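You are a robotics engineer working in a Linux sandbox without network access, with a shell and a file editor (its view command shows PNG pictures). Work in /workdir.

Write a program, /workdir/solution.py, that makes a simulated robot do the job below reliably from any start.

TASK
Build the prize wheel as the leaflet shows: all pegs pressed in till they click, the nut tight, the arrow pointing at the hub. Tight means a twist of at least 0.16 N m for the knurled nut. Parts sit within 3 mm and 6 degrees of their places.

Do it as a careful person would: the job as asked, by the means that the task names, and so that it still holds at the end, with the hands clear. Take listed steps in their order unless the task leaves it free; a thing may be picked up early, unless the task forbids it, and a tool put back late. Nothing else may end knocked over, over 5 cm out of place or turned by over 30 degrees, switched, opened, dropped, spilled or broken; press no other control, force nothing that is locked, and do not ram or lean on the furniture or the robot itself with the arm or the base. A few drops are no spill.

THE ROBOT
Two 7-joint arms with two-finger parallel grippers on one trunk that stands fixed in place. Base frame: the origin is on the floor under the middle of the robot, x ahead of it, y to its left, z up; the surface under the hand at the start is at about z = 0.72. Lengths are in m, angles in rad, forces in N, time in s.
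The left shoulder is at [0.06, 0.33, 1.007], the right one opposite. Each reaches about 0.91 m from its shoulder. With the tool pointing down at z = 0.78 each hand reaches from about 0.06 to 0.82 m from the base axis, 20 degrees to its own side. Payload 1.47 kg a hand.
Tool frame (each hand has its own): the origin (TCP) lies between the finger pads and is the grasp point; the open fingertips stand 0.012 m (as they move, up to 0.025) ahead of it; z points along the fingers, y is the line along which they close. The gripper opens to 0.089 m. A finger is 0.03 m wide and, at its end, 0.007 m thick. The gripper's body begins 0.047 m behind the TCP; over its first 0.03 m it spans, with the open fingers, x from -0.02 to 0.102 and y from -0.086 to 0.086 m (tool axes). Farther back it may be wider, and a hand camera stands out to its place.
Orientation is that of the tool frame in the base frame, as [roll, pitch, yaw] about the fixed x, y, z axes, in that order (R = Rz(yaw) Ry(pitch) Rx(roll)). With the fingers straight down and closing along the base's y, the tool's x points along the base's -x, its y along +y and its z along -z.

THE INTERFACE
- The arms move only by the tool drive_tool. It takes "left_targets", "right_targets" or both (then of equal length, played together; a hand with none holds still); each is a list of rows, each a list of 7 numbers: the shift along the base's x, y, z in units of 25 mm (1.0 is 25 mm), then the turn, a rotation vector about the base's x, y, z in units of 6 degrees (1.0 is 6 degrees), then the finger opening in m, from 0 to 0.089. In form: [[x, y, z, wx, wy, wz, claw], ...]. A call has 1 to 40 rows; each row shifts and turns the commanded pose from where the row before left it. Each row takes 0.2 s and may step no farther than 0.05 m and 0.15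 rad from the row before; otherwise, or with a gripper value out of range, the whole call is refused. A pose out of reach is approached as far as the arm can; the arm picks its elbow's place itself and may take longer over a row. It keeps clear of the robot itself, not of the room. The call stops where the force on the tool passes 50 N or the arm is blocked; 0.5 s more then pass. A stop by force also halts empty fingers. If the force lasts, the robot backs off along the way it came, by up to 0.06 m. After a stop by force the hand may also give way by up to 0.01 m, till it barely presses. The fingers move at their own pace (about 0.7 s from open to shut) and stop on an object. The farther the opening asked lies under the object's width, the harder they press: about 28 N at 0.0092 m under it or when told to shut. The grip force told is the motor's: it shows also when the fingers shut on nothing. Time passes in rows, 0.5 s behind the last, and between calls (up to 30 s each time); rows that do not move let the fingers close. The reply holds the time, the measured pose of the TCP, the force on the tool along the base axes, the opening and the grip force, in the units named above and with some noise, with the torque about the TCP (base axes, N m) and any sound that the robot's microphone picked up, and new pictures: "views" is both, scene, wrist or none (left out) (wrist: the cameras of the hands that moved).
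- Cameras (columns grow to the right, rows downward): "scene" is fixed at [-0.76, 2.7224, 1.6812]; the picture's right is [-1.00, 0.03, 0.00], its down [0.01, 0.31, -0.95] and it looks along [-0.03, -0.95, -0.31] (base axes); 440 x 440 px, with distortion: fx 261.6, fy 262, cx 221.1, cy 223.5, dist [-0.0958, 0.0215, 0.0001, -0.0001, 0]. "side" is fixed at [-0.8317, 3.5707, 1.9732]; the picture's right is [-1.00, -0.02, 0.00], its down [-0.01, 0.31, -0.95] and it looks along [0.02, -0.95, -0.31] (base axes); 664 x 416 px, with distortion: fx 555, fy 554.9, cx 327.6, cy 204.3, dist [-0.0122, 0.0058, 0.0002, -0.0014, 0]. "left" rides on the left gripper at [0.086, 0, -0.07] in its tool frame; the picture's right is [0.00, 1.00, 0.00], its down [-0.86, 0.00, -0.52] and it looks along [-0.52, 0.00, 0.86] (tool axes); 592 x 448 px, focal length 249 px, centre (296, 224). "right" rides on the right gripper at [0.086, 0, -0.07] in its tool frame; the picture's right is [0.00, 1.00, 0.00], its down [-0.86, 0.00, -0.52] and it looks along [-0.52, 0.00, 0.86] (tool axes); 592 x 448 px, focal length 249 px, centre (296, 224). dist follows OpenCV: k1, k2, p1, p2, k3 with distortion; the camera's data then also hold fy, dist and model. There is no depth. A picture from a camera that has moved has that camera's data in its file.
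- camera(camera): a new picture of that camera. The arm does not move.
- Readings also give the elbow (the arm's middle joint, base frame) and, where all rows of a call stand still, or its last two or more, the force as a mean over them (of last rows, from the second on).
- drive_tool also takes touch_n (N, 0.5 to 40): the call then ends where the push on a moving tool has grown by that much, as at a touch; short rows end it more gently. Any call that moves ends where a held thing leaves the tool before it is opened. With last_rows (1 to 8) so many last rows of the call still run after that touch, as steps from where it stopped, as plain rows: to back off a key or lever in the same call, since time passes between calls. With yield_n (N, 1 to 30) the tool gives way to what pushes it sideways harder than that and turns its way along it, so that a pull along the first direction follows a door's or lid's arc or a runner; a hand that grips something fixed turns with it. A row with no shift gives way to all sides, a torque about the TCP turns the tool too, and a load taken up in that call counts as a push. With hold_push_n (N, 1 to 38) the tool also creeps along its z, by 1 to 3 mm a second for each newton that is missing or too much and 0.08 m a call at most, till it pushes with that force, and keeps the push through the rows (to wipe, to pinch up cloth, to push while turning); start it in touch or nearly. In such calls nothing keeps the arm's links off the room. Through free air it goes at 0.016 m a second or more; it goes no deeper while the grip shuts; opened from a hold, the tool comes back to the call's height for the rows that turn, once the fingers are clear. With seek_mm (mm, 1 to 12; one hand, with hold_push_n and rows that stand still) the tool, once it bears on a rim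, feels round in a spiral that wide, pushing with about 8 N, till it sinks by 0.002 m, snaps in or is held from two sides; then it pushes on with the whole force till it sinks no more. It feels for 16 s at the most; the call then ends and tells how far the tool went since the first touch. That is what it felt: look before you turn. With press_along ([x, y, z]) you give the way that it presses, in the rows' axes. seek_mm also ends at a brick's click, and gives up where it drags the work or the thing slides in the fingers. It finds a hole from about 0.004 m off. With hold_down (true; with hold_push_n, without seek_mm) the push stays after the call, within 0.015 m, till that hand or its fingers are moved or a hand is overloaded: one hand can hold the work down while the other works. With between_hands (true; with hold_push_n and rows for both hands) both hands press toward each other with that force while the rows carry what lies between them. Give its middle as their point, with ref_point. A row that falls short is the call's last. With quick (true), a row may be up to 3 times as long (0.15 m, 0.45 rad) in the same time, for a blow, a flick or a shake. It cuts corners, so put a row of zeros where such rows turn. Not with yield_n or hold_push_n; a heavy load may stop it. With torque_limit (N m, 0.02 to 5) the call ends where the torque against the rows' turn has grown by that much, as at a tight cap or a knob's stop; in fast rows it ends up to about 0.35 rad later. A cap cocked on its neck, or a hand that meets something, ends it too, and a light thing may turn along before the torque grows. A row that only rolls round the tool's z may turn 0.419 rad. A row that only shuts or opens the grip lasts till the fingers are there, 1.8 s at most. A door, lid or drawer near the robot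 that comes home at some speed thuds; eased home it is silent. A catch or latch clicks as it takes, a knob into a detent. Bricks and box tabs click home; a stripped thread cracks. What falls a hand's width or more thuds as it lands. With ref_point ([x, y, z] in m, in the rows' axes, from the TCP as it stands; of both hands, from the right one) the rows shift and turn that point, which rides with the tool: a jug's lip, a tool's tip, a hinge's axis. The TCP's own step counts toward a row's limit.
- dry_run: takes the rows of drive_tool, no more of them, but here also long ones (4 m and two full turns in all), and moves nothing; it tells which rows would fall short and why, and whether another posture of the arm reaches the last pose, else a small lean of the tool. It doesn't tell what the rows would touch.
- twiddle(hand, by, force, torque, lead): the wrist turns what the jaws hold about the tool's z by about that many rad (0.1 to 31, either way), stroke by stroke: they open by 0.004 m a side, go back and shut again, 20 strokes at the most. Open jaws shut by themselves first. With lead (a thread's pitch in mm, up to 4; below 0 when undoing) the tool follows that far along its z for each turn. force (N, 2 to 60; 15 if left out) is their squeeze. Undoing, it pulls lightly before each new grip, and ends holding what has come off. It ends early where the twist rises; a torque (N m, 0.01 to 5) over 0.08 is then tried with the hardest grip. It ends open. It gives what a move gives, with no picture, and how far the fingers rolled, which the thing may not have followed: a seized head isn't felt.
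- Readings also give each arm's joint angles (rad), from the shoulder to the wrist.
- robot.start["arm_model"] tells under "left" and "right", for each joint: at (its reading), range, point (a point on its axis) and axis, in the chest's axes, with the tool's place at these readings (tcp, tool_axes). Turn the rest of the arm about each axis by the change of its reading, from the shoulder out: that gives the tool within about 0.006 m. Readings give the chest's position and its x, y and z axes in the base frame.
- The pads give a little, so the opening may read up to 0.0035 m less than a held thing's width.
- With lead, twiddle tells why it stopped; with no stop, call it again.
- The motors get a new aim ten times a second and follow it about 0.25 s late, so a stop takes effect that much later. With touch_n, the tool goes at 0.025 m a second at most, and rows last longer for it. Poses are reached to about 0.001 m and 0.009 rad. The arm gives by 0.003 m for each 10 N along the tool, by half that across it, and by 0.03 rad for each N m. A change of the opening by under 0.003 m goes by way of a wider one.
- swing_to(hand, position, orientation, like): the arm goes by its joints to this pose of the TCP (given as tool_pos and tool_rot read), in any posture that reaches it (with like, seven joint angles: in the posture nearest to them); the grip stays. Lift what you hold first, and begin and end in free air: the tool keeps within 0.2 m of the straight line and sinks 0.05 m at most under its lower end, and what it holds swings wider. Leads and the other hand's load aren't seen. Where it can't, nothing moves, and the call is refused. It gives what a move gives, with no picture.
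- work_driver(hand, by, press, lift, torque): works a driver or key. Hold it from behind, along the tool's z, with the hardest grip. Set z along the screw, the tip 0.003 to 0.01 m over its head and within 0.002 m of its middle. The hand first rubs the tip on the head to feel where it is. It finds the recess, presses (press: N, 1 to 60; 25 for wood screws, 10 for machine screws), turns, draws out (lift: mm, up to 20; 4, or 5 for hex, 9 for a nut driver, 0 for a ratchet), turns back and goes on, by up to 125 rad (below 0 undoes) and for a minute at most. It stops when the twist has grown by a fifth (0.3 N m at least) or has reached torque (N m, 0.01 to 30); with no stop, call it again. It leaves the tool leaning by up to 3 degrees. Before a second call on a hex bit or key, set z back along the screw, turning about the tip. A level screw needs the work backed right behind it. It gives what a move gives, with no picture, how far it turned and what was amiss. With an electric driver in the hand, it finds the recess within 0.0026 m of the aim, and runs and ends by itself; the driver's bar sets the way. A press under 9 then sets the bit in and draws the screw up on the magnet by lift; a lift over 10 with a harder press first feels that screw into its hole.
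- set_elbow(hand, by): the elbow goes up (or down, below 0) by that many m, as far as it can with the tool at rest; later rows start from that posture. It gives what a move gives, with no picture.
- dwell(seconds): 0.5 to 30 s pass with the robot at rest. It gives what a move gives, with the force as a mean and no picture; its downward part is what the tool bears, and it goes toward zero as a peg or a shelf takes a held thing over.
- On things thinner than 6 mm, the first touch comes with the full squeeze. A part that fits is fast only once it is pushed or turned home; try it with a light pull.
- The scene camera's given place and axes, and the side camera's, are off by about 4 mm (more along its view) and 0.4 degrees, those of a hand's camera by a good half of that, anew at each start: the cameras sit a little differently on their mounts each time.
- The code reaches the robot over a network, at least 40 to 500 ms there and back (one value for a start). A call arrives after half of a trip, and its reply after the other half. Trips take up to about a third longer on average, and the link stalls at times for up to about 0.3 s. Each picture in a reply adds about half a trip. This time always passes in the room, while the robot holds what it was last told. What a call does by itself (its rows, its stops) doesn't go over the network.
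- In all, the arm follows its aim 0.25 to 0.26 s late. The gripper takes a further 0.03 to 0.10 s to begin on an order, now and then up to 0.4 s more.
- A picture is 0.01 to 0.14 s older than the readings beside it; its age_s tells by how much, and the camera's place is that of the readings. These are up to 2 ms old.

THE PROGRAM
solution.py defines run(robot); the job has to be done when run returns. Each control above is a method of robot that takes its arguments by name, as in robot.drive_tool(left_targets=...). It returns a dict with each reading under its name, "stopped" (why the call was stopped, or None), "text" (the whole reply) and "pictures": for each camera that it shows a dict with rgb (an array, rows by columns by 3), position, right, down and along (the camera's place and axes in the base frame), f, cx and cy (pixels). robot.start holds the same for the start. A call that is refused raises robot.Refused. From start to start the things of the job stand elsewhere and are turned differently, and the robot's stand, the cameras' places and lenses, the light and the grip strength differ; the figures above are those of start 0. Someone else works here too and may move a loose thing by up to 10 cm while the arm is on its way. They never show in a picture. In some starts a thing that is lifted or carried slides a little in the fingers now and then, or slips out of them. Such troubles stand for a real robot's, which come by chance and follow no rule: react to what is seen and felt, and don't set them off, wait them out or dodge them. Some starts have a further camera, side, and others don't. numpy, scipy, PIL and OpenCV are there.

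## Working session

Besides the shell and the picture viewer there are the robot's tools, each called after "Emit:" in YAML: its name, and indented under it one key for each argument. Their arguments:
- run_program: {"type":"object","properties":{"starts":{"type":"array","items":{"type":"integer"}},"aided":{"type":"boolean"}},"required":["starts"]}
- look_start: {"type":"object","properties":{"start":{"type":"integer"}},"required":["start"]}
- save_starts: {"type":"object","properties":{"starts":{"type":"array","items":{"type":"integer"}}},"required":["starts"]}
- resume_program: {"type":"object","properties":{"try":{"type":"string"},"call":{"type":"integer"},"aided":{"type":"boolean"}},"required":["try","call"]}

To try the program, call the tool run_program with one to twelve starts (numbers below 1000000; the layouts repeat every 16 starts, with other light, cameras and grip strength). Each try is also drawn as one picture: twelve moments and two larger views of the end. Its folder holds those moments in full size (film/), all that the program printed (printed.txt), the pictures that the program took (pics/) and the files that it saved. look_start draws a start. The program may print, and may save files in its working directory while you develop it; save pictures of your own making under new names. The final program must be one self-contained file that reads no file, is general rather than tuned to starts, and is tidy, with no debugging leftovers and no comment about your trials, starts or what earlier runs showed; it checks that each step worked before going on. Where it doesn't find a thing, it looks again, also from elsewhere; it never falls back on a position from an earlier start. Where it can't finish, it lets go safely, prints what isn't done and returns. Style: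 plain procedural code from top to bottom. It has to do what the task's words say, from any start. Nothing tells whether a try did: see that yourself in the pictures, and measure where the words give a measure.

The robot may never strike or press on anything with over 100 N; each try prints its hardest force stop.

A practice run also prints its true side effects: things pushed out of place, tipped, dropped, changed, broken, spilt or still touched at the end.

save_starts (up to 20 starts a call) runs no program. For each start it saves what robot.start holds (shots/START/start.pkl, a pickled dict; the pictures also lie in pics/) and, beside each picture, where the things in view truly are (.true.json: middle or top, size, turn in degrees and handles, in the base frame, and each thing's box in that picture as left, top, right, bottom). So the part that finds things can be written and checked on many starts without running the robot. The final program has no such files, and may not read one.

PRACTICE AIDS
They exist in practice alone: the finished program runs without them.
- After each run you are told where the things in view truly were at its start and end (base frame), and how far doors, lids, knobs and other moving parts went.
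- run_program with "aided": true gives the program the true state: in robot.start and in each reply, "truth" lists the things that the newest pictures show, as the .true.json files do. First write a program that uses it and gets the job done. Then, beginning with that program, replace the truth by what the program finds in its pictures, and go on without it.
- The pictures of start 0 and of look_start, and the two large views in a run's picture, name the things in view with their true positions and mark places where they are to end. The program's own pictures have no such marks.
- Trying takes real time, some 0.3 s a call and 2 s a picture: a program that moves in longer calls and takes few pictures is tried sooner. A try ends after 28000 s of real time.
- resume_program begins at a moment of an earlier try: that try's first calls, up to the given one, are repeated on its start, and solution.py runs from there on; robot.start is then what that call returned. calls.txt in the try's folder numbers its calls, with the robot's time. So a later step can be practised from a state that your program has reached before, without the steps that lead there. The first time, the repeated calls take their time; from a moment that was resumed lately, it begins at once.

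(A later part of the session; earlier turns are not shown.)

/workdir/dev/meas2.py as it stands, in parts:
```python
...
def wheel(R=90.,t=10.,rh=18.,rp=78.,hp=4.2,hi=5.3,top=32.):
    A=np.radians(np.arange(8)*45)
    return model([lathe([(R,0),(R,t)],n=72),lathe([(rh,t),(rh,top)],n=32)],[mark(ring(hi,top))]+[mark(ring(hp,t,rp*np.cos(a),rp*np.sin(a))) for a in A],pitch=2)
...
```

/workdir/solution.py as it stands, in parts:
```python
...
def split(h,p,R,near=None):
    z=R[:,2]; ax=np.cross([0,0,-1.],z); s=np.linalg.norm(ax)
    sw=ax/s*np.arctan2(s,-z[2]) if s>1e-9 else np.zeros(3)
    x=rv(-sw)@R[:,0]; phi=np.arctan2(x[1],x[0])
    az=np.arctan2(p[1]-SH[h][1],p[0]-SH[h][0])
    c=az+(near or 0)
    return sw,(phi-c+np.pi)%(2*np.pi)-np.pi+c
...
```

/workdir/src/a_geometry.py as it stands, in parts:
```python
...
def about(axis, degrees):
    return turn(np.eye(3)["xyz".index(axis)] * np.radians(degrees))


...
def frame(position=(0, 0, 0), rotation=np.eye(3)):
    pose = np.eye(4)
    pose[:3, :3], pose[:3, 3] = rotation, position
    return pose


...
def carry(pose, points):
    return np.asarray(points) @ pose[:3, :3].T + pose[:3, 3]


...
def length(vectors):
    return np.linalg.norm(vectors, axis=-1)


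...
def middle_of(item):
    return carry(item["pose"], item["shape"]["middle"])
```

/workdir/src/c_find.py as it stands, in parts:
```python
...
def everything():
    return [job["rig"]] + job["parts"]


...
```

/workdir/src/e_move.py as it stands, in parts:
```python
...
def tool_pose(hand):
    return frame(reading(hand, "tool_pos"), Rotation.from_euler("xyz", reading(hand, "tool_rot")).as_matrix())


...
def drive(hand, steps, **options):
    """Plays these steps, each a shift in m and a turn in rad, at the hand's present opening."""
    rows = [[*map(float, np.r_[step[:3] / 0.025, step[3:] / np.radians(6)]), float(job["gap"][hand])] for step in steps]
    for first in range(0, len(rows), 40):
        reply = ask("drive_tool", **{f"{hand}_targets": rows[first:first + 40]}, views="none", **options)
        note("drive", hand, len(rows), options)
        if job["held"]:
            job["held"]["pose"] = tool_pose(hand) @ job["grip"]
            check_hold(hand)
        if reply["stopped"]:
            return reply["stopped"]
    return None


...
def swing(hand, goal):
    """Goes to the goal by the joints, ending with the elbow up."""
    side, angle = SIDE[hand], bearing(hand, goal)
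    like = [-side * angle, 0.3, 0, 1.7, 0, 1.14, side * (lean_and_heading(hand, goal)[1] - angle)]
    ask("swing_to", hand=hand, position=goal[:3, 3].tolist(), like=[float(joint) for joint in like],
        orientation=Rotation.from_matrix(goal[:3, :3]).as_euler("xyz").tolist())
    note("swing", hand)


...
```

```bash
cd /workdir && cat src/f_job.py
```

```text
# ---------------------------------------------------------------- looking over the table

RIG_PLAY = (0.02, 0.02, 0.002, FIXED, FIXED, 0.1)
ZONES = [("right", -0.03, -0.2), ("left", -0.03, 0.2), (None, -0.08, 0), ("right", -0.05, -0.42), ("left", -0.05, 0.42),
         ("right", 0.06, -0.25), ("left", 0.06, 0.25), ("right", -0.14, -0.15), ("left", -0.14, 0.15)]


def locate_rig():
    """Finds the board roughly, in the first pictures or else from further places."""
    views = [make_view(job["reply"]["pictures"][hand], hand, tool_pose(hand), WIDE_OPEN) for hand in HANDS
             if hand in job["reply"].get("pictures", {})]
    pose = find_rig(views) if views else None
    for hand in HANDS:
        step_to(hand, at_height(tool_pose(hand), 1.0), 0.04)
        swing(hand, at_height(parking_place(hand), 1.0))
    for hand, x, y in [(hand, x, y) for x in (0.5, 0.6) for y in (0.1, 0.3) for hand in HANDS]:
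        if pose is None:
            swing(hand, frame((x, y * SIDE[hand], 1.08), about("z", -120 * SIDE[hand]) @ FINGERS_DOWN))
            views.append(look(hand))
            swing(hand, at_height(parking_place(hand), 1.0))
            pose = find_rig(views)
    if pose is None:
        raise Setback("the base isn't to be seen")
    job["rig"] = thing("rig", pose)


def view_zone(hand, x, y):
    """Four pictures from all round of this spot of the board."""
    centre = carry(job["rig"]["pose"], (x, y, 0))
    hand = hand or min(HANDS, key=lambda name: length(centre - SHOULDERS[name]) - 0.1 * (name == job["hand"]))
    facing, heights, poses = np.degrees(bearing(hand, frame(centre))), obstacle_maps(None)[3], []
    for angle, pitch, out, up in ((130, -5, 0.17, 0.27), (45, 20, 0.08, 0.3), (-45, 20, 0.08, 0.3), (-130, -5, 0.17, 0.27)):
        heading = about("z", facing + angle)
        rotation = heading @ FINGERS_DOWN @ about("y", pitch)
        pose = frame(centre + heading @ (out, 0, up) - rotation @ LENS, rotation)
        choices = np.array([shifted(pose, about("z", facing) @ (back, 0, 0)) for back in (0, 0.04, -0.04, -0.08, -0.12)])
        usable = (strain(hand, choices) < NO_WAY) & (clearance(choices, np.vstack(gripper_points(0.08)), heights) > 0.02)
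        poses += list(choices[usable][:1])
    if lean_and_heading(hand, tool_pose(hand), True)[1] < np.radians(facing):
        poses.reverse()
    views, job["gap"][hand] = [], WIDE_OPEN
    for pose in poses:
        travel(hand, pose, 0.015)
        views.append(look(hand))
    return views


def parts_of(kind):
    return [item for item in job["parts"] if item["kind"] == kind]


def missing():
    return [kind for kind, count in PART_COUNT.items() if len(parts_of(kind)) < count]


def stands(item):
    return tilt(item["pose"]) < 0.1


def take_stock(views):
    """Forgets the loose parts that these views show to be gone, and finds the parts that are missing."""
    for item in [item for item in job["parts"] if not item["fitted"]]:
        near = views_on(middle_of(item), views)
        if near and colour_match(item, near, everything())[1] > 1.2:
            fit([item], [ON_ITS_FACE if stands(item) else ANY_WAY], near, (4, 3, 2), everything())
            if likeness(item, near, everything()) < 0.5:
                lose(item)
    for item in parts_of("wheel"):
        if item["fitted"]:
            follow_wheel(views_on(middle_of(item), views))
    for kind in missing():
        job["parts"] += find_parts(kind, PART_COUNT[kind] - len(parts_of(kind)), views, everything())


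def survey(views, zones):
    """Looks at one zone after the other until no part is missing."""
    for zone in zones:
        if views and not missing():
            break
        views = views + view_zone(*zone)
        take_stock(views)
    job["just_surveyed"] = True
    note("stock", missing(), [(item["kind"], middle_of(item).round(4).tolist(), round(tilt(item["pose"])))
                              for item in job["parts"] if not item["fitted"]])


def first_survey():
    """Finds the board and the parts, and with them how each hand's camera really sits."""
    views, rig = view_zone(*ZONES[0]) + view_zone(*ZONES[1]), job["rig"]
    fit([rig], [RIG_PLAY], views, (16, 12, 12, 8), [])
    fit([rig], [RIG_PLAY], views, (6, 4, 3, 2, 2), [], HANDS)
    if edge_match(rig, views, [])[0] < 0.35:
        raise Setback("the board doesn't look as expected")
    take_stock(views)
    standing = [item for item in job["parts"] if stands(item)]
    fit([rig] + standing, [RIG_PLAY] + [(0.002, 0.002, 0.001, FIXED, FIXED, 0.1)] * len(standing), views, (3, 2, 2, 2),
        everything(), HANDS)
    ground = ground_map([rig])
    for item in standing:
        settle(item, views_on(middle_of(item), views), everything(), ground)
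    note("rig", rig["pose"][:3, 3].round(4), {hand: (job["mount"][hand] * 1000).round(1) for hand in HANDS})
    survey(views, ZONES[2:])


def survey_again():
    """Looks round where something was last seen or lost, then farther off if need be."""
    x, y, _ = carry(inverse(job["rig"]["pose"]), job["lost_at"])
    here = (None, np.clip(x, -0.12, 0.04), np.clip(y, -0.35, 0.35))
    survey([], [here] + sorted(ZONES, key=lambda zone: np.hypot(zone[1] - x, zone[2] - y)))


def follow_wheel(views):
    """The wheel spins freely on its axle: reads anew how it stands, and takes its pegs along."""
    wheel = parts_of("wheel")[0]
    before = wheel["pose"]
    for spin in (0, 11, -11, 22):
        wheel["pose"] = before @ frame(rotation=about("z", spin))
        fit([wheel], [(0.0004, 0.0004, FIXED, FIXED, FIXED, 0.2)], views, (10, 6, 4, 2, 2), everything())
        break
    for item in parts_of("peg"):
        if item["fitted"]:
            item["pose"] = wheel["pose"] @ inverse(before) @ item["pose"]
    note("wheel", wheel["pose"][:3, 3].round(4), np.degrees(rotvec(wheel["pose"][:3, :3])[2]).round(1),
         round(edge_match(wheel, views, everything())[0], 2))


# ---------------------------------------------------------------- picking and placing

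# By kind: how far the part goes in from its first touch, and how hard it is pushed home.
WAY_IN = {"bush": 0.059, "wheel": 0.047, "nut": 0.0054, "peg": 0.009, "post": 0.014, "arrow": 0.012}
PUSH_HOME = {"bush": 8, "wheel": 10, "nut": 4, "peg": 22, "post": 12, "arrow": 10}
STIFFNESS = 2000.0
FEELING_ROUND = np.vstack([np.zeros((2, 3)), ring(0.0008, 0, count=6), ring(0.0017, 0, count=10)])
LEAFLET_HOLES = [(0, 1, 2, 3), (4, 5, 6, 7)]


def peg_seat(hole):
    return parts_of("wheel")[0]["pose"] @ frame((HOLES[hole] - (0, 0, 9)) / 1000)


def seat_of(kind, hole=None):
    """Where the part belongs. The nut's is where it rests on the first turn of the thread."""
    if kind == "peg":
        return peg_seat(hole)
    if kind == "arrow":
        post = parts_of("post")[0]["pose"]
        toward = min(ROUND[::6], key=lambda quarter: (post @ quarter)[:3, 0] @ job["rig"]["pose"][:3, 0])
        return post @ frame((0, 0, 0.062)) @ toward
    x, z, heading = {"bush": (AXLE_X, 26, 0), "wheel": (AXLE_X, 32, -90), "nut": (AXLE_X, 80.6, 0), "post": (SOCKET_X, 20, 0)}[kind]
    return job["rig"]["pose"] @ frame((x / 1000, 0, z / 1000), about("z", heading))


def top_of(item):
    return carry(item["pose"], item["shape"]["corners"])[:, 2].max()


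def check_scene(item, view):
    """From just above a part: makes sure that it and the others in sight are where they were, and refines its pose."""
    before, scene = middle_of(item), everything()
    slack = (0.003, 0.003, FIXED, FIXED, FIXED, 0.1) if stands(item) else (0.002, 0.002, 0.0002, 0.02, 0.02, 0.1)
    fit([item], [slack], [view], (6, 4, 3, 2), scene)
    score = likeness(item, [view], scene)
    note("hover", item["kind"], round(score, 2), ((middle_of(item) - before) * 1000).round(2))
    job["lost_at"], fresh, job["just_surveyed"] = before, job["just_surveyed"], False
    if score < (0.25 if fresh else 0.4):
        lose(item)
        raise Setback(f"the {item['kind']} isn't where it was")
    for other in job["parts"]:
        if not fresh and not other["fitted"] and other is not item and length(middle_of(other) - before) < 0.2:
            if colour_match(other, [view], scene)[1] > 0.7 and likeness(other, [view], scene) < 0.2:
                note("gone", other["kind"], middle_of(other).round(3), round(likeness(other, [view], scene), 2))
                lose(other)
                raise Setback(f"a {other['kind']} has been moved")


def pick(item, move):
    hand, width = move["hand"], move["width"]
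    grasp = item["pose"] @ move["grasp"]
    rise = top_of(item) - grasp[2, 3] + fingertip(width) + 0.025
    job["gap"][hand] = width + 2 * FINGER_ROOM
    travel(hand, shifted(grasp, UP * rise), 0.002)
    before = item["pose"]
    check_scene(item, look(hand))
    if item["kind"] not in ("post", "arrow", "wheel") and stands(item):
        item["pose"] = frame(item["pose"][:3, 3], before[:3, :3])
    grasp = item["pose"] @ move["grasp"]
    step_to(hand, shifted(grasp, UP * (rise - 0.012)))
    for height in (0.006, 0):
        if step_to(hand, shifted(grasp, UP * height), 0.005, touch_n=7):
            raise Setback(f"the fingers met something beside the {item['kind']}")
    true_up(hand, grasp, 0.0007)
    set_gap(hand, width - 0.012)
    grip = inverse(tool_pose(hand)) @ item["pose"]
    centre = carry(grip, carry(move["grasp"], UP * (fingertip(width) - 0.005)))
    job.update(held=item, grip=shifted(grip, (0, -centre[1], 0)), width=width)
    note("gripped", item["kind"], reading(hand, "finger_gap"), reading(hand, "finger_force"), (centre * 1000).round(1))
    check_hold(hand)
    if reading(hand, "finger_gap") > width + 0.004:
        let_go(hand)
        lose(item)
        raise Setback(f"the {item['kind']} sits askew in the fingers")


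def let_go(hand):
    """Opens the fingers a little and lifts them clear of the part."""
    item, job["held"] = job["held"], None
    set_gap(hand, max(job["width"], reading(hand, "finger_gap")) + 2 * FINGER_ROOM)
    now = tool_pose(hand)
    step_to(hand, at_height(now, top_of(item) + fingertip(job["width"]) + 0.03), 0.012)


def check_grip(hand, view):
    """Reads from the picture how the part sits in the fingers now. Tells how far its end has shifted there."""
    item, tool = job["held"], view["tool"]
    before, best = item["pose"], None
    for slack, reaches in (((0.0004, 0.0004, 0.0003, 0.004, 0.01, 0.01), (4, 3, 2, 2)),
                           ((0.002, 0.0004, 0.004, 0.01, 0.15, 0.01), (16, 12, 8, 5, 3, 2, 2))):
        item["pose"] = before
        fit([item], [slack], [view], reaches, everything(), axes=tool[:3, :3])
        score = edge_match(item, [view], everything())[0]
        change = difference(inverse(tool) @ before, inverse(tool) @ item["pose"])
        note("in hand", item["kind"], round(score, 2), (change[:3] * 1000).round(2), np.degrees(change[3:]).round(1))
        if best is None or score > best[0] + 0.08:
            best = (score, item["pose"])
    item["pose"] = best[1]
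    job["grip"] = inverse(tool) @ item["pose"]
    return length(carry(item["pose"], item["shape"]["corners"]) - carry(before, item["shape"]["corners"])).max()


def sight_seat(kind, hole, view):
    """The part's seat, as this close picture shows it."""
    if kind == "peg":
        follow_wheel([view])
    elif kind == "arrow":
        fit(parts_of("post"), [(0.0005, 0.0005, FIXED, 0.004, 0.004, 0.02)], [view], (4, 3, 2, 2), everything())
    else:
        rig = dict(job["rig"], shape=SHAPES["socket" if kind == "post" else "axle"])
        fit([rig], [(0.0003, 0.0003, FIXED, FIXED, FIXED, FIXED)], [view], (3, 2, 2), job["parts"])
        note("rig shift", ((rig["pose"] - job["rig"]["pose"])[:3, 3] * 1000).round(2))
        return shifted(seat_of(kind), rig["pose"][:3, 3] - job["rig"]["pose"][:3, 3])
    return seat_of(kind, hole)


def force_at_rest(hand):
    drive(hand, [np.zeros(6)] * 3)
    return reading(hand, "wrist_force")


def line_up(hand, goal):
    """Comes down to the goal in small steps, each of which takes out what is left of the error."""
    for _ in range(8):
        change = difference(tool_pose(hand), goal)
        if length(change[:2]) < 0.0003 and abs(change[2]) < 0.001 and length(change[3:]) < 0.01:
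            break
        change[2] = max(change[2], -0.005)
        change[:2] *= 0.8
        drive(hand, [change / 2] * 2 if length(change[3:]) > 0.1 or length(change[:3]) > 0.02 else [change])


def slide_in(hand, goal, way_in, push, rest):
    """Lowers the part into its seat, giving way to what pushes it sideways.

    Tells how far the tool stays short of the goal, and whether a click was heard.
    """
    clicked = False
    for _ in range(45):
        change, force = difference(tool_pose(hand), goal), reading(hand, "wrist_force") - rest
        short = -change[2]
        entered = way_in - short > 0.0025
        note("slide", round(short * 1000, 1), (change[:2] * 1000).round(1), np.degrees(change[3:]).round(1), force.round(1))
        if clicked or short < -0.006 or force[2] > (push if entered else min(push, 5)):
            break
        if entered:
            change[:2] = 0.00015 * np.sign(force[:2]) * (np.abs(force[:2]) - 0.5).clip(0, 5) + 0.25 * change[:2]
        change[2] = -(min(short - 0.001, 0.009) if entered and short > 0.004 and force[2] < 2 and way_in > 0.02 else 0.002)
        change[3:] *= 0.6
        drive(hand, [change])
        clicked = any(word in job["reply"]["text"] for word in ("snap", "click"))
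    return short, clicked


def ease_off(hand, rest):
    """Takes the load off the arm, so that it doesn't spring when the fingers open."""
    for _ in range(4):
        force = reading(hand, "wrist_force") - rest
        if force[2] < 2.5 and length(force[:2]) < 2.5:
            break
        drive(hand, [np.r_[force[:2] * 0.0002, max(force[2] - 1, 0) / STIFFNESS * 0.8, 0, 0, 0]])


def bring_over(hand, goal, way_in, most_lean):
    """Carries the held part over the goal. Gives the symmetry that it is to be placed in."""
    turned = plan_placing(hand, goal, most_lean)
    if turned is None:
        raise Setback(f"the {job['held']['kind']} can't be placed as it is held")
    travel(hand, shifted(turned @ inverse(job["grip"]), UP * (way_in + 0.014)), 0.0015)
    return inverse(goal) @ turned


def insert(hand, find_seat, way_in, push, most_lean):
    """Puts the held part into the seat that find_seat(view) gives, feeling round for it where it bears on the rim."""
    item, seat = job["held"], find_seat(None)
    symmetry = bring_over(hand, seat, way_in, most_lean)
    for attempt, aside in enumerate(FEELING_ROUND):
        if attempt in (0, 1, 8):
            for _ in range(3):
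                view = look(hand)
                seat, shift = find_seat(view), check_grip(hand, view)
                if shift < 0.003:
                    break
                symmetry = bring_over(hand, seat, way_in, most_lean and most_lean + 12)
            rest = force_at_rest(hand)
        goal = shifted(seat @ symmetry @ inverse(job["grip"]), aside)
        line_up(hand, shifted(goal, UP * (way_in + 0.0015)))
        short, clicked = slide_in(hand, goal, way_in, push, rest)
        ease_off(hand, rest)
        if clicked or (short < min(0.003, 0.5 * way_in) and push != PUSH_HOME["peg"]):
            item["pose"] = seat @ symmetry
            return
        step_to(hand, shifted(tool_pose(hand), UP * (way_in - short + (0.012 if attempt in (0, 7) else 0.003))), 0.005)
        if way_in - short > 0.004 and attempt > 2:
            break
    raise Setback(f"the {item['kind']} won't go in")


def set_down(hand, goal):
    """Lowers the held part to the goal until it is there or touches, and lets go."""
    symmetry = bring_over(hand, goal, 0, None)
    check_grip(hand, look(hand))
    goal, rest = goal @ symmetry @ inverse(job["grip"]), force_at_rest(hand)
    line_up(hand, shifted(goal, UP * 0.003))
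    drive(hand, [np.r_[-0.001 * UP, 0, 0, 0]] * 7, touch_n=2)
    ease_off(hand, rest)
    let_go(hand)


def put_away(hand):
    """Sets the held part down on a free spot, as it is."""
    item, now = job["held"], tool_pose(hand)
    step_to(hand, at_height(now, now[2, 3] + 0.02 + WAY_IN[item["kind"]] * (item["kind"] == "bush")), 0.01)
    foot = carry(item["pose"], item["shape"]["corners"])[:, 2].min()
    maps, now = obstacle_maps(item), tool_pose(hand)
    goals = np.array([frame(spot + UP * (now[2, 3] - foot + 0.012), about("z", angle) @ now[:3, :3])
                      for spot in free_spots(maps, item["shape"]["radius"] + 0.004) for angle in range(0, 360, 30)] + [now])
    costs = strain(hand, goals) + crowding(goals, job["width"], maps) + turning(hand, goals)
    costs[-1] = NO_WAY - 1
    travel(hand, goals[costs.argmin()])
    drive(hand, [np.r_[-0.002 * UP, 0, 0, 0]] * 40, touch_n=3)
    let_go(hand)
    lose(item)


# ---------------------------------------------------------------- the job

NUT_PITCH, NUT_TORQUE = 0.00125, 0.25


def screw_nut(hand):
    """Runs the nut down in long, lightly gripped strokes, then tightens it to a measured twist."""
    nut, width = job["held"], job["width"]
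    level, job["held"] = tool_pose(hand), None
    seat = seat_of("nut")
    lowest = level[2, 3] - 0.0072
    for stroke in range(14):
        now = tool_pose(hand)
        back = np.radians(130) + bearing(hand, now) - lean_and_heading(hand, now, True)[1]
        count = int(abs(back) / 0.41) + 1
        set_gap(hand, width + 0.009)
        drive(hand, [np.r_[0, 0, 0, UP * back / count]] * count, quick=True)
        true_up(hand, frame(level[:3, 3], turn(UP * (np.radians(130) + bearing(hand, now))) @ FINGERS_DOWN), 0.0008)
        set_gap(hand, width - 0.005)
        if reading(hand, "finger_gap") < width - 0.0035:
            lose(nut)
            raise Setback("the nut isn't on the axle")
        sink = min(NUT_PITCH * 11 * 0.41 / (2 * np.pi), level[2, 3] - lowest)
        level = shifted(level, -UP * sink)
        stopped = drive(hand, [np.r_[-UP * sink / 11, -UP * 0.41]] * 11, quick=True, torque_limit=0.1)
        note("stroke", stroke, stopped)
        if stopped:
            break
    for _ in range(4):
        reply = ask("twiddle", hand=hand, by=6, lead=NUT_PITCH * 1000, torque=NUT_TORQUE)
        note("twiddle", reply["stopped"])
        if reply["stopped"]:
            break
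    nut["pose"], job["held"] = shifted(seat, -0.0076 * UP), nut
    let_go(hand)
    if "rose to the torque" not in (reply["stopped"] or ""):
        lose(nut)
        raise Setback("the nut didn't come tight")


def check_fitted(item, hand):
    """Looks whether the part stayed in its seat when the fingers left it."""
    view, seat = look(hand), item["pose"]
    fit([item], [(0.001, 0.001, FIXED, FIXED, FIXED, 0.05)], [view], (5, 3, 2), everything())
    score, off = likeness(item, [view], everything()), length(item["pose"][:3, 3] - seat[:3, 3])
    note("fitted", item["kind"], round(score, 2), round(off * 1000, 2))
    if score < 0.25 or off > 0.003:
        lose(item)
        raise Setback(f"the {item['kind']} isn't in its seat")
    if item["kind"] != "post":
        item["pose"] = seat
    item["fitted"] = True


def next_step():
    """The kind of part that the leaflet asks for next, or None when all are fitted."""
    for kind in ("bush", "wheel", "nut", "peg", "post", "arrow"):
        if sum(item["fitted"] for item in parts_of(kind)) < PART_COUNT[kind]:
            return kind
    return None


def advance(kind):
    """One move of one part: into its seat, or to a resting place on the way there."""
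    loose, hole = [item for item in parts_of(kind) if not item["fitted"]], None
    if not loose:
        raise Setback(f"no {kind} is to be seen")
    item = loose[0]
    if kind == "peg":
        empty = [k for k in range(8) if k not in [peg.get("hole") for peg in parts_of("peg")]]
        due = next(group for group in LEAFLET_HOLES if set(group) & set(empty))
        item, hole = pair_peg_and_hole(empty, due)
    move = plan_move(item, seat_of(kind, hole))
    if move is None:
        lose(item)
        raise Setback(f"no way to grasp the {kind}")
    hand = move["hand"]
    pick(item, move)
    if move["depth"] is None:
        insert(hand, lambda view: sight_seat(kind, hole, view) if view else seat_of(kind, hole),
               WAY_IN[kind], PUSH_HOME[kind], MOST_LEAN[kind] + 2)
        if kind == "nut":
            screw_nut(hand)
        else:
            let_go(hand)
        check_fitted(item, hand)
        item["hole"], job["troubles"][kind] = hole, 0
        print(f"{kind} fitted")
        return
    if move["depth"]:
        insert(hand, lambda view: move["goal"], move["depth"], 2.5, None)
        let_go(hand)
    else:
        set_down(hand, move["goal"])
    item["pose"] = move["after"]


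def build():
    locate_rig()
    first_survey()
    for _ in range(70):
        kind = next_step()
        if kind is None or job["troubles"].get(kind, 0) > 7:
            return
        try:
            if job["unsure"]:
                if job["held"]:
                    put_away(job["hand"])
                survey_again()
                job["unsure"] = False
            advance(kind)
        except (Setback, job["robot"].Refused) as setback:
            print(f"{kind}: {setback}")
            job["troubles"][kind], job["unsure"] = job["troubles"].get(kind, 0) + 1, True


def run(robot):
    job.clear()
    job.update(robot=robot, reply=robot.start, mount={hand: np.zeros(6) for hand in HANDS}, brown={}, parts=[], held=None,
               hand=None, gap={hand: WIDE_OPEN for hand in HANDS}, troubles={}, unsure=False, dice=np.random.default_rng(0))
    try:
        build()
        if job["held"]:
            put_away(job["hand"])
        park(job["hand"])
    except (Setback, robot.Refused) as setback:
        print(setback)
    left = [f"{count - sum(item['fitted'] for item in parts_of(kind))} {kind}" for kind, count in PART_COUNT.items()
            if sum(item["fitted"] for item in parts_of(kind)) < count]
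    print("Not fitted: " + ", ".join(left) if left else "The prize wheel is built.")
```

```bash
cd /workdir && cat dev/common.py dev/t3.py dev/t5.py dev/mont.py; ls runs runs/008_start4 ; head -c 1500 runs/007_start0/calls.txt; cat solution.py | head -60
```

```text
import sys,glob,pickle,json,time,numpy as np,cv2
sys.path.insert(0,'/workdir/dev')
from mont import mont
np.set_printoptions(precision=4,suppress=True,linewidth=170)
for _f in sorted(glob.glob('/workdir/src/*.py')): exec(compile(open(_f).read(),_f,'exec'),globals())
def load(run):
    return pickle.load(open(f'/workdir/runs/{run}/pics.pkl','rb'))
SURV=[f'008_start{s}' for s in(4,5,7,11,12,18,38,42)]
def views_of(pics):
    return [dict(make_view(P,P['hand'],frame(*P['tool']),P['gap']),name=P['name'],rgb=P['rgb'],truth=P.get('truth')) for P in pics]
def reset(): job.clear(); job['mount']={h:np.zeros(6) for h in HANDS}
def draw(view,things,z=3,crop=None,scene=None):
    im=cv2.resize(np.clip(view['image'],0,255).astype(np.uint8)[:,:,::-1] if 'rgb' not in view else view['rgb'][:,:,::-1],None,fx=z,fy=z,interpolation=cv2.INTER_CUBIC)
    C=camera_of(view)
    for t in things:
        o=outline(t,view,C,things if scene is None else scene)
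        for u in o['pixels']: cv2.circle(im,tuple(((u+.5)*z*8-4).round().astype(int)),5,(0,255,0),-1,cv2.LINE_8,3)
    if crop is not None:
        c=(project(view,C,np.array([crop[0]],float))[0][0]+.5)*z; r=int(crop[1]*z)
        im=cv2.getRectSubPix(im,(2*r,2*r),(float(c[0]),float(c[1])))
    return im
KIND={'arrow pointer':'arrow','brass bush':'bush','knurled nut':'nut','numbered wheel':'wheel','pointer post':'post','wheel peg':'peg'}
def truths(views):
    return list({(t['name'],tuple(t['centre'])):t for v in views for t in v['truth'] or []}.values())
def from_truth(t):
    k=KIND.get(t['name'])
    if not k: return None
    R=about('z',t['yaw']-90 if k=='arrow' else t['yaw'] if k=='wheel' else 0)
    it=thing(k,frame((0,0,0),R)); it['pose'][:3,3]=np.array(t['centre'])-R@it['shape']['middle']; it['tilt']=t['tilt']; return it
def silhouette(it,v):
    m=np.zeros(v['image'].shape[:2],np.uint8); C=camera_of(v)
    for b in it['shape']['solids']:
        px,loc=project(v,C,carry(it['pose'],b['corners']))
        if loc[:,2].min()<0.02: continue
        cv2.fillConvexPoly(m,cv2.convexHull((px*8).round().astype(np.int32)),1,cv2.LINE_8,3)
    return m
from common import *
import common
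if len(sys.argv)>1: common.note=lambda *a: print('   ',*a)
def reset2(): reset(); job['brown']={}; job['parts']=[]
for s in range(16):
    reset2(); st=pickle.load(open(f'/workdir/shots/{s}/start.pkl','rb'))
    V=[make_view(st['pictures'][h],h,frame(st[h+'_tool_pos'],Rotation.from_euler('xyz',st[h+'_tool_rot']).as_matrix()),0.089) for h in HANDS]
    r=find_rig(V); print(s,None if r is None else (r[:3,3].round(3).tolist(),round(np.degrees(rotvec(r[:3,:3])[2]))),end='; ')
print()
cal=pickle.load(open('/workdir/dev/cal.pkl','rb'))
for run in (SURV if len(sys.argv)<2 else [SURV[int(sys.argv[1])]]):
    reset2(); V=views_of(load(run)); T=truths(V); job['mount']=cal[run][0]; job['rig']=thing('rig',cal[run][1]); msg=[]
    for kind,n in PART_COUNT.items():
        t0=time.time(); f=find_parts(kind,n,V,everything()); job['parts']+=f; e=[]
        for i in f:
            t=min([t for t in T if KIND.get(t['name'])==kind],key=lambda t:length(middle_of(i)-t['centre']))
            e.append(f"{length(middle_of(i)-t['centre'])*1000:.1f}"+(f"/T{tilt(i['pose']):.0f}:{t['tilt']}" if t['tilt']+tilt(i['pose'])>0.5 else '')+(f"/y{np.degrees(wrap(np.arctan2(i['pose'][1,0],i['pose'][0,0])-np.radians(t['yaw']-90*(kind=='arrow')))):.0f}" if kind in('wheel','arrow') else ''))
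        msg.append(f"{kind} {len(f)}/{n} {time.time()-t0:.1f}s {' '.join(e)}")
    print(run,' | '.join(msg))
from common import *
import common
common.note=lambda *a: print('   ',*a)
print({k:len(v['widths']) for k,v in GRASPS.items()},[len(p) for p in gripper_points(0.0124)])
cal=pickle.load(open('/workdir/dev/cal.pkl','rb'))
for run in [SURV[int(a)] for a in sys.argv[1:]]:
    reset(); job.update(brown={},parts=[],held=None,hand='left',troubles={},dice=np.random.default_rng(0),reply=pickle.load(open('/workdir/shots/0/start.pkl','rb')))
    V=views_of(load(run)); job['mount']=cal[run][0]; job['rig']=thing('rig',cal[run][1]); take_stock_=common.note; common.note=lambda*a:0; take_stock(V); common.note=take_stock_
    print(run,job['rig']['pose'][:3,3]); t0=time.time()
    for _ in range(25):
        kind=next_step()
        if not kind: break
        item=[i for i in parts_of(kind) if not i['fitted']][0]; hole=None
        if kind=='peg':
            empty = [k for k in range(8) if k not in [peg.get("hole") for peg in parts_of("peg")]]
            due = next(group for group in LEAFLET_HOLES if set(group) & set(empty)); item,hole=pair_peg_and_hole(empty,due)
        m=plan_move(item,seat_of(kind,hole))
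        if m is None: print('NO WAY',kind); break
        job['hand']=m['hand']; item['pose']=m['after']
        if m['depth'] is None: item['fitted']=True; item['hole']=hole
    print('time',round(time.time()-t0,1))
import sys,cv2,numpy as np
def mont(files,cols,scale=1.0):
    ims=[cv2.imread(f) if isinstance(f,str) else f for f in files]
    ims=[cv2.resize(i,None,fx=scale,fy=scale,interpolation=cv2.INTER_AREA if scale<1 else cv2.INTER_CUBIC) for i in ims]
    h=max(i.shape[0] for i in ims);w=max(i.shape[1] for i in ims)
    rows=(len(ims)+cols-1)//cols
    M=np.zeros((rows*h,cols*w,3),np.uint8)
    for k,i in enumerate(ims):
        M[k//cols*h:k//cols*h+i.shape[0],k%cols*w:k%cols*w+i.shape[1]]=i
    return M
if __name__=='__main__':
    cv2.imwrite(sys.argv[1],mont(sys.argv[4:],int(sys.argv[2]),float(sys.argv[3])))
runs:
002_start0
003_start0
004_start0
005_start0
006_start0
007_start0
008_start11
008_start12
008_start18
008_start38
008_start4
008_start42
008_start5
008_start7

runs/008_start4:
calls.txt
film
film.png
left0.png
left1.png
left2.png
left3.png
pics
pics.pkl
printed.txt
right0.png
right1.png
right2.png
right3.png
solution.py
1 3.0 s drive_tool
2 6.2 s drive_tool
3 7.6 s drive_tool
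4 8.8 s drive_tool
5 9.8 s drive_tool
6 10.8 s drive_tool
7 10.8 s camera
8 12.5 s drive_tool
9 14.1 s dwell
10 14.2 s camera
11 16.1 s drive_tool
12 17.1 s drive_tool
13 18.1 s drive_tool
14 19.1 s drive_tool
15 19.2 s camera
16 21.4 s drive_tool
17 23.6 s drive_tool
18 24.6 s drive_tool
19 25.8 s drive_tool
20 25.9 s camera
21 28.4 s drive_tool
22 29.6 s drive_tool
23 30.9 s drive_tool
24 31.9 s drive_tool
25 32.9 s drive_tool
26 33.9 s drive_tool
27 34.9 s drive_tool
28 36.1 s drive_tool
29 37.1 s drive_tool
30 37.2 s camera
31 38.9 s drive_tool
32 40.5 s dwell
33 40.6 s camera
34 43.6 s drive_tool
35 45.4 s drive_tool
36 46.4 s drive_tool
37 46.5 s camera
38 49.8 s drive_tool
39 52.0 s drive_tool
40 53.8 s drive_tool
41 55.0 s drive_tool
42 52.3 s camera
43 55.3 s drive_tool
44 58.1 s swing_to
45 60.6 s drive_tool
46 61.9 s drive_tool
47 63.0 s drive_tool
48 64.2 s drive_tool
49 65.4 s drive_tool
50 68.2 s drive_tool
51 69.2 s drive_tool
52 70.2 s drive_tool
53 71.2 s drive_tool
54 72.2 s drive_tool
55 74.0 s drive_tool
56 77.3 s drive_tool
57 81.3 s drive_tool
58 84.9 s drive_tool
59 88.5 s drive_tool
60 92.0 s drive_tool
61 95.5 s drive_tool
62 98.9 s drive_tool
63 102.5 s drive_tool
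64 105.8 s drive_tool
65 109.7 s drive_tool
66 113.0 s drive_tool
67 116.5 s drive_tool
68 120.0 s drive_tool
69 124.2 s drive_tool
70 127.7 s drive_tool
71 131.5 s drive_tool
72 133.3 s drive_tool
73 145.1 s twiddle
74 146.6 s drive_import numpy as np, cv2, pickle, time
from scipy.spatial.transform import Rotation as Rot
S={}
SH={'left':np.array([0.06,0.33,1.007]),'right':np.array([0.06,-0.33,1.007])}
R0=np.diag([1.,-1,-1])
def rv(v): return Rot.from_rotvec(v).as_matrix()
def Rz(a): return rv([0,0,np.radians(a)])
def att(phi,pitch=0): return Rz(phi)@R0@rv([0,np.radians(pitch),0])
def init(robot):
    S['r']=robot; S['last']=robot.start; S['pics']=[]
    S['gap']={h:min(0.089,robot.start[h+'_finger_gap']) if robot.start[h+'_finger_force']<5 else max(0,robot.start[h+'_finger_gap']-0.012) for h in('left','right')}
def pose(h):
    r=S['last']
    return np.array(r[h+'_tool_pos']),Rot.from_euler('xyz',r[h+'_tool_rot']).as_matrix()
def split(h,p,R,near=None):
    z=R[:,2]; ax=np.cross([0,0,-1.],z); s=np.linalg.norm(ax)
    sw=ax/s*np.arctan2(s,-z[2]) if s>1e-9 else np.zeros(3)
    x=rv(-sw)@R[:,0]; phi=np.arctan2(x[1],x[0])
    az=np.arctan2(p[1]-SH[h][1],p[0]-SH[h][0])
    c=az+(near or 0)
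    return sw,(phi-c+np.pi)%(2*np.pi)-np.pi+c
def raw(h,rows,**k):
    k.setdefault('views','none')
    r=S['r'].drive_tool(**{h+'_targets':[[float(x) for x in q] for q in rows]},**k); S['last']=r; return r
def go(h,p=None,R=None,gap=None,step=0.045,extra=1,**k):
    if gap is not None:S['gap'][h]=gap
    p0,Ra=pose(h); p=p0 if p is None else np.array(p,float); R=Ra if R is None else R
    j7=S['last'][h+'_joint angles'][6]
    s0,f0=split(h,p0,Ra,j7*(1 if h=='left' else -1)); s1,f1=split(h,p,R)
    if np.linalg.norm(Rot.from_matrix(R@Ra.T).as_rotvec())<0.3: s1,f1=split(h,p,R,f0-np.arctan2(p[1]-SH[h][1],p[0]-SH[h][0]))
    n=int(max(1,np.ceil(np.linalg.norm(p-p0)/step),np.ceil((np.linalg.norm(s1-s0)+abs(f1-f0))/0.145)))
    Rs=[rv(s0+(s1-s0)*t)@rv([0,0,f0+(f1-f0)*t])@R0 for t in np.linspace(0,1,n+1)]
    rows=[[*((p-p0)/n/0.025),*(Rot.from_matrix(b@a.T).as_rotvec()/np.radians(6)),S['gap'][h]] for a,b in zip(Rs,Rs[1:])]
    rows+=[[0,0,0,0,0,0,S['gap'][h]]]*extra
    for i in range(0,len(rows),40): r=raw(h,rows[i:i+40],**k)
    return r
def fine(h,p,R,tol=0.0005):
    for i in range(4):
        if np.linalg.norm(pose(h)[0]-p)<tol: break
        go(h,p,R)
def grip(h,g):
    S['gap'][h]=g; return raw(h,[[0,0,0,0,0,0,g]])
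def show(h,tag=''):
    r=S['last']
    print(tag,'t',r['time_s'],r[h+'_tool_pos'],r[h+'_tool_rot'],'F',r[h+'_wrist_force'],'T',r[h+'_wrist_torque'],'gap',r[h+'_finger_gap'],r[h+'_finger_force'],'j7',r[h+'_joint angles'][6],r['stopped'] or '',{k:v for k,v in r.items() if k not in('text','pictures','truth','stopped','time_s') and not k.startswith(('left_','right_','chest','left joints','right joints'))} or '')
def snap(h,name):
    r=S['r'].camera(camera=h)
    P=dict(r['pictures'][h]); P['name']=name; P['hand']=h; P['tool']=pose(h); P['gap']=S['last'][h+'_finger_gap']; P['truth']=r.get('truth')
    S['pics'].append(P)
    cv2.imwrite(name+'.png',P['rgb'][:,:,::-1])
    pickle.dump(S['pics'],open('pics.pkl','wb'))
    return P
def aim(target,phi,dist,pitch=0):
    """tool pose whose camera looks at target from dist"""
    R=att(phi,pitch); c=np.array(target)-R@np.array([-0.5161,0,0.8565])*dist
    return c-R@np.array([0.086,0,-0.07]),R
def tip(g): return 0.012-0.042039+np.sqrt(0.055**2-(g/2-0.009)**2)
def extra_text():
    return [l for l in S['last']['text'].split('\n') if not l.startswith(('left_','right_','chest','time_s','left joints','right joints'))]
def truth(names):
```

View /workdir/start0/pics/000_right.png

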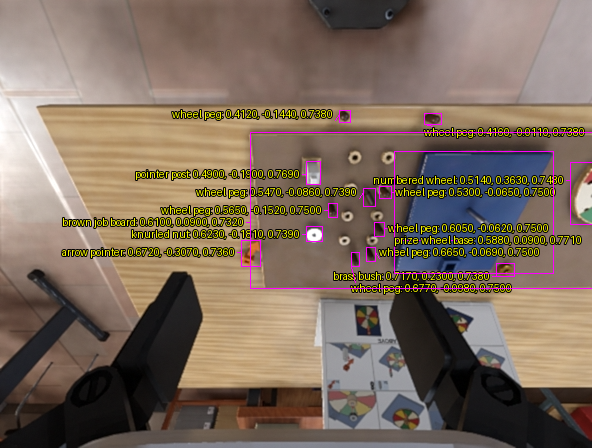

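```bash
cd /workdir && cat > dev/tail.py <<'EOF'


# ================================================================ debug tail
import pickle as _pickle, traceback as _tb, time as _time, base64 as _b64, zlib as _zlib
_D = dict(n=0, pics=0, log=None)
_KIND = {'arrow pointer': 'arrow', 'brass bush': 'bush', 'knurled nut': 'nut', 'numbered wheel': 'wheel', 'pointer post': 'post', 'wheel peg': 'peg'}
np.set_printoptions(precision=4, suppress=True, linewidth=250)


def note(*words):
    if _D["log"]:
        print(*words, file=_D["log"], flush=True)


_print = print


def print(*a, **k):
    _print(*a, **k)
    if "file" not in k:
        note("PRINT", *a)


class _Tap:
    def __init__(self, robot):
        self.robot, self.start, self.Refused = robot, robot.start, robot.Refused
        self.rec = open("record.pkl", "wb")
        self.keep("start", {}, robot.start)

    def keep(self, name, args, reply):
        slim = dict(reply) if isinstance(reply, dict) else reply
        if isinstance(reply, dict):
            slim["pictures"] = {k: dict(p, rgb=cv2.imencode(".png", np.asarray(p["rgb"]))[1]) for k, p in (reply.get("pictures") or {}).items()}
        _pickle.dump((name, args, slim), self.rec)
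        self.rec.flush()

    def __getattr__(self, name):
        def call(**args):
            try:
                r = getattr(self.robot, name)(**args)
            except self.Refused as e:
                note("REFUSED", name, e)
                self.keep(name, args, str(e))
                raise
            _D["n"] += 1
            self.keep(name, args, r)
            h = args.get("hand") or args.get("camera") or ("left" if "left_targets" in args else "right")
            extra = {k: v for k, v in r.items() if k not in ("text", "pictures", "truth", "time_s") and not k.startswith(("left_", "right_", "chest")) and v}
            opts = {k: v for k, v in args.items() if not k.endswith("targets") and k not in ("views", "hand", "camera", "like", "position", "orientation")}
            note(f"  #{_D['n']} {r['time_s']:.1f} {name[:5]} {h[0]} {len(args.get(h + '_targets', []))}", opts or "", np.array(r[h + "_tool_pos"]),
                 np.degrees(r[h + "_tool_rot"]).round(1), "F", r[h + "_wrist_force"], "g", r[h + "_finger_gap"], r[h + "_finger_force"], extra or "")
            if name == "camera" and r.get("truth") and "rig" in job:
                out = []
                for t in r["truth"]:
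                    k = _KIND.get(t["name"])
                    mine = [i for i in job["parts"] if i["kind"] == k]
                    if mine:
                        mid = lambda i: carry(tool_pose(h) @ job["grip"], i["shape"]["middle"]) if i is job["held"] else middle_of(i)
                        i = min(mine, key=lambda i: length(mid(i) - t["centre"]))
                        d = (mid(i) - t["centre"]) * 1000
                        if i is job["held"] or length(d) > 2.2:
                            out.append(f"{'HELD ' if i is job['held'] else ''}{k} {np.array(t['centre'])} T{t['tilt']} y{t['yaw']} err{d.round(1)}")
                if out:
                    note("      truth:", "; ".join(out))
            return r
        return call


def _state():
    s = {k: v for k, v in job.items() if k not in ("robot", "reply")}
    items = [s["rig"]] + s["parts"]
    shapes = [i.pop("shape") for i in items]
    data = _pickle.dumps(s)
    for i, sh in zip(items, shapes):
        i["shape"] = sh
    return data


_advance = advance


def advance(kind):
    note("=====", kind, "call", _D["n"], "cpu", round(_time.process_time()))
    open(f"state{_D['n']}.pkl", "wb").write(_state())
    return _advance(kind)


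_run = run


def run(robot):
    _D["log"] = open("log.txt", "w")
    if RESUME:
        def _restore():
            job.update(_pickle.loads(_zlib.decompress(_b64.b64decode(RESUME[1]))))
            for i in everything():
                i["shape"] = SHAPES[i["kind"]]
        _D["n"] = RESUME[0]
        globals().update(locate_rig=_restore, first_survey=lambda: None)
    try:
        _run(_Tap(robot))
    except Exception:
        print(_tb.format_exc())
EOF
cat > dev/build.py <<'EOF'
"""build.py clean | debug [run call] [extra.py]"""
import sys,glob,ast,base64,zlib
src=''.join(open(f).read() for f in sorted(glob.glob('/workdir/src/*.py')))
mode=sys.argv[1]
if mode=='clean':
    tree=ast.parse(src); lines=src.split('\n'); drop=set()
    for n in ast.walk(tree):
        if isinstance(n,ast.Expr) and isinstance(n.value,ast.Call) and getattr(n.value.func,'id','')=='note': drop|=set(range(n.lineno-1,n.end_lineno))
        if isinstance(n,ast.FunctionDef) and n.name=='note': drop|=set(range(n.lineno-3,n.end_lineno))
    out='\n'.join(l for i,l in enumerate(lines) if i not in drop)
else:
    res=None; rest=sys.argv[2:]
    if len(rest)>=2 and rest[1].isdigit():
        res=(int(rest[1]),base64.b64encode(zlib.compress(open(f'/workdir/runs/{rest[0]}/state{rest[1]}.pkl','rb').read())).decode()); rest=rest[2:]
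    out=src+f'\nRESUME={res!r}\n'+open('/workdir/dev/tail.py').read()+''.join(open(f).read() for f in rest)
compile(out,'solution.py','exec')
open('/workdir/solution.py','w').write(out); print(len(out.split('\n')),'lines')
EOF
python - <<'EOF'
import re
p='/workdir/src/e_move.py'; s=open(p).read()
s=s.replace('''        note("drive", hand, len(rows), options)\n''','').replace('''    note("swing", hand)\n''','')
open(p,'w').write(s)
p='/workdir/src/f_job.py'; s=open(p).read()
s=s.replace('''    for spin in (0, 11, -11, 22):
        wheel["pose"] = before @ frame(rotation=about("z", spin))
        fit([wheel], [(0.0004, 0.0004, FIXED, FIXED, FIXED, 0.2)], views, (10, 6, 4, 2, 2), everything())
        break
''','''    fit([wheel], [(0.0004, 0.0004, FIXED, FIXED, FIXED, 0.2)], views, (10, 6, 4, 2, 2), everything())
''')
open(p,'w').write(s)
EOF
python dev/build.py debug; python -m pyflakes solution.py 2>&1 | head
```

```text
1700 lines
python3.13: No module named pyflakes
```

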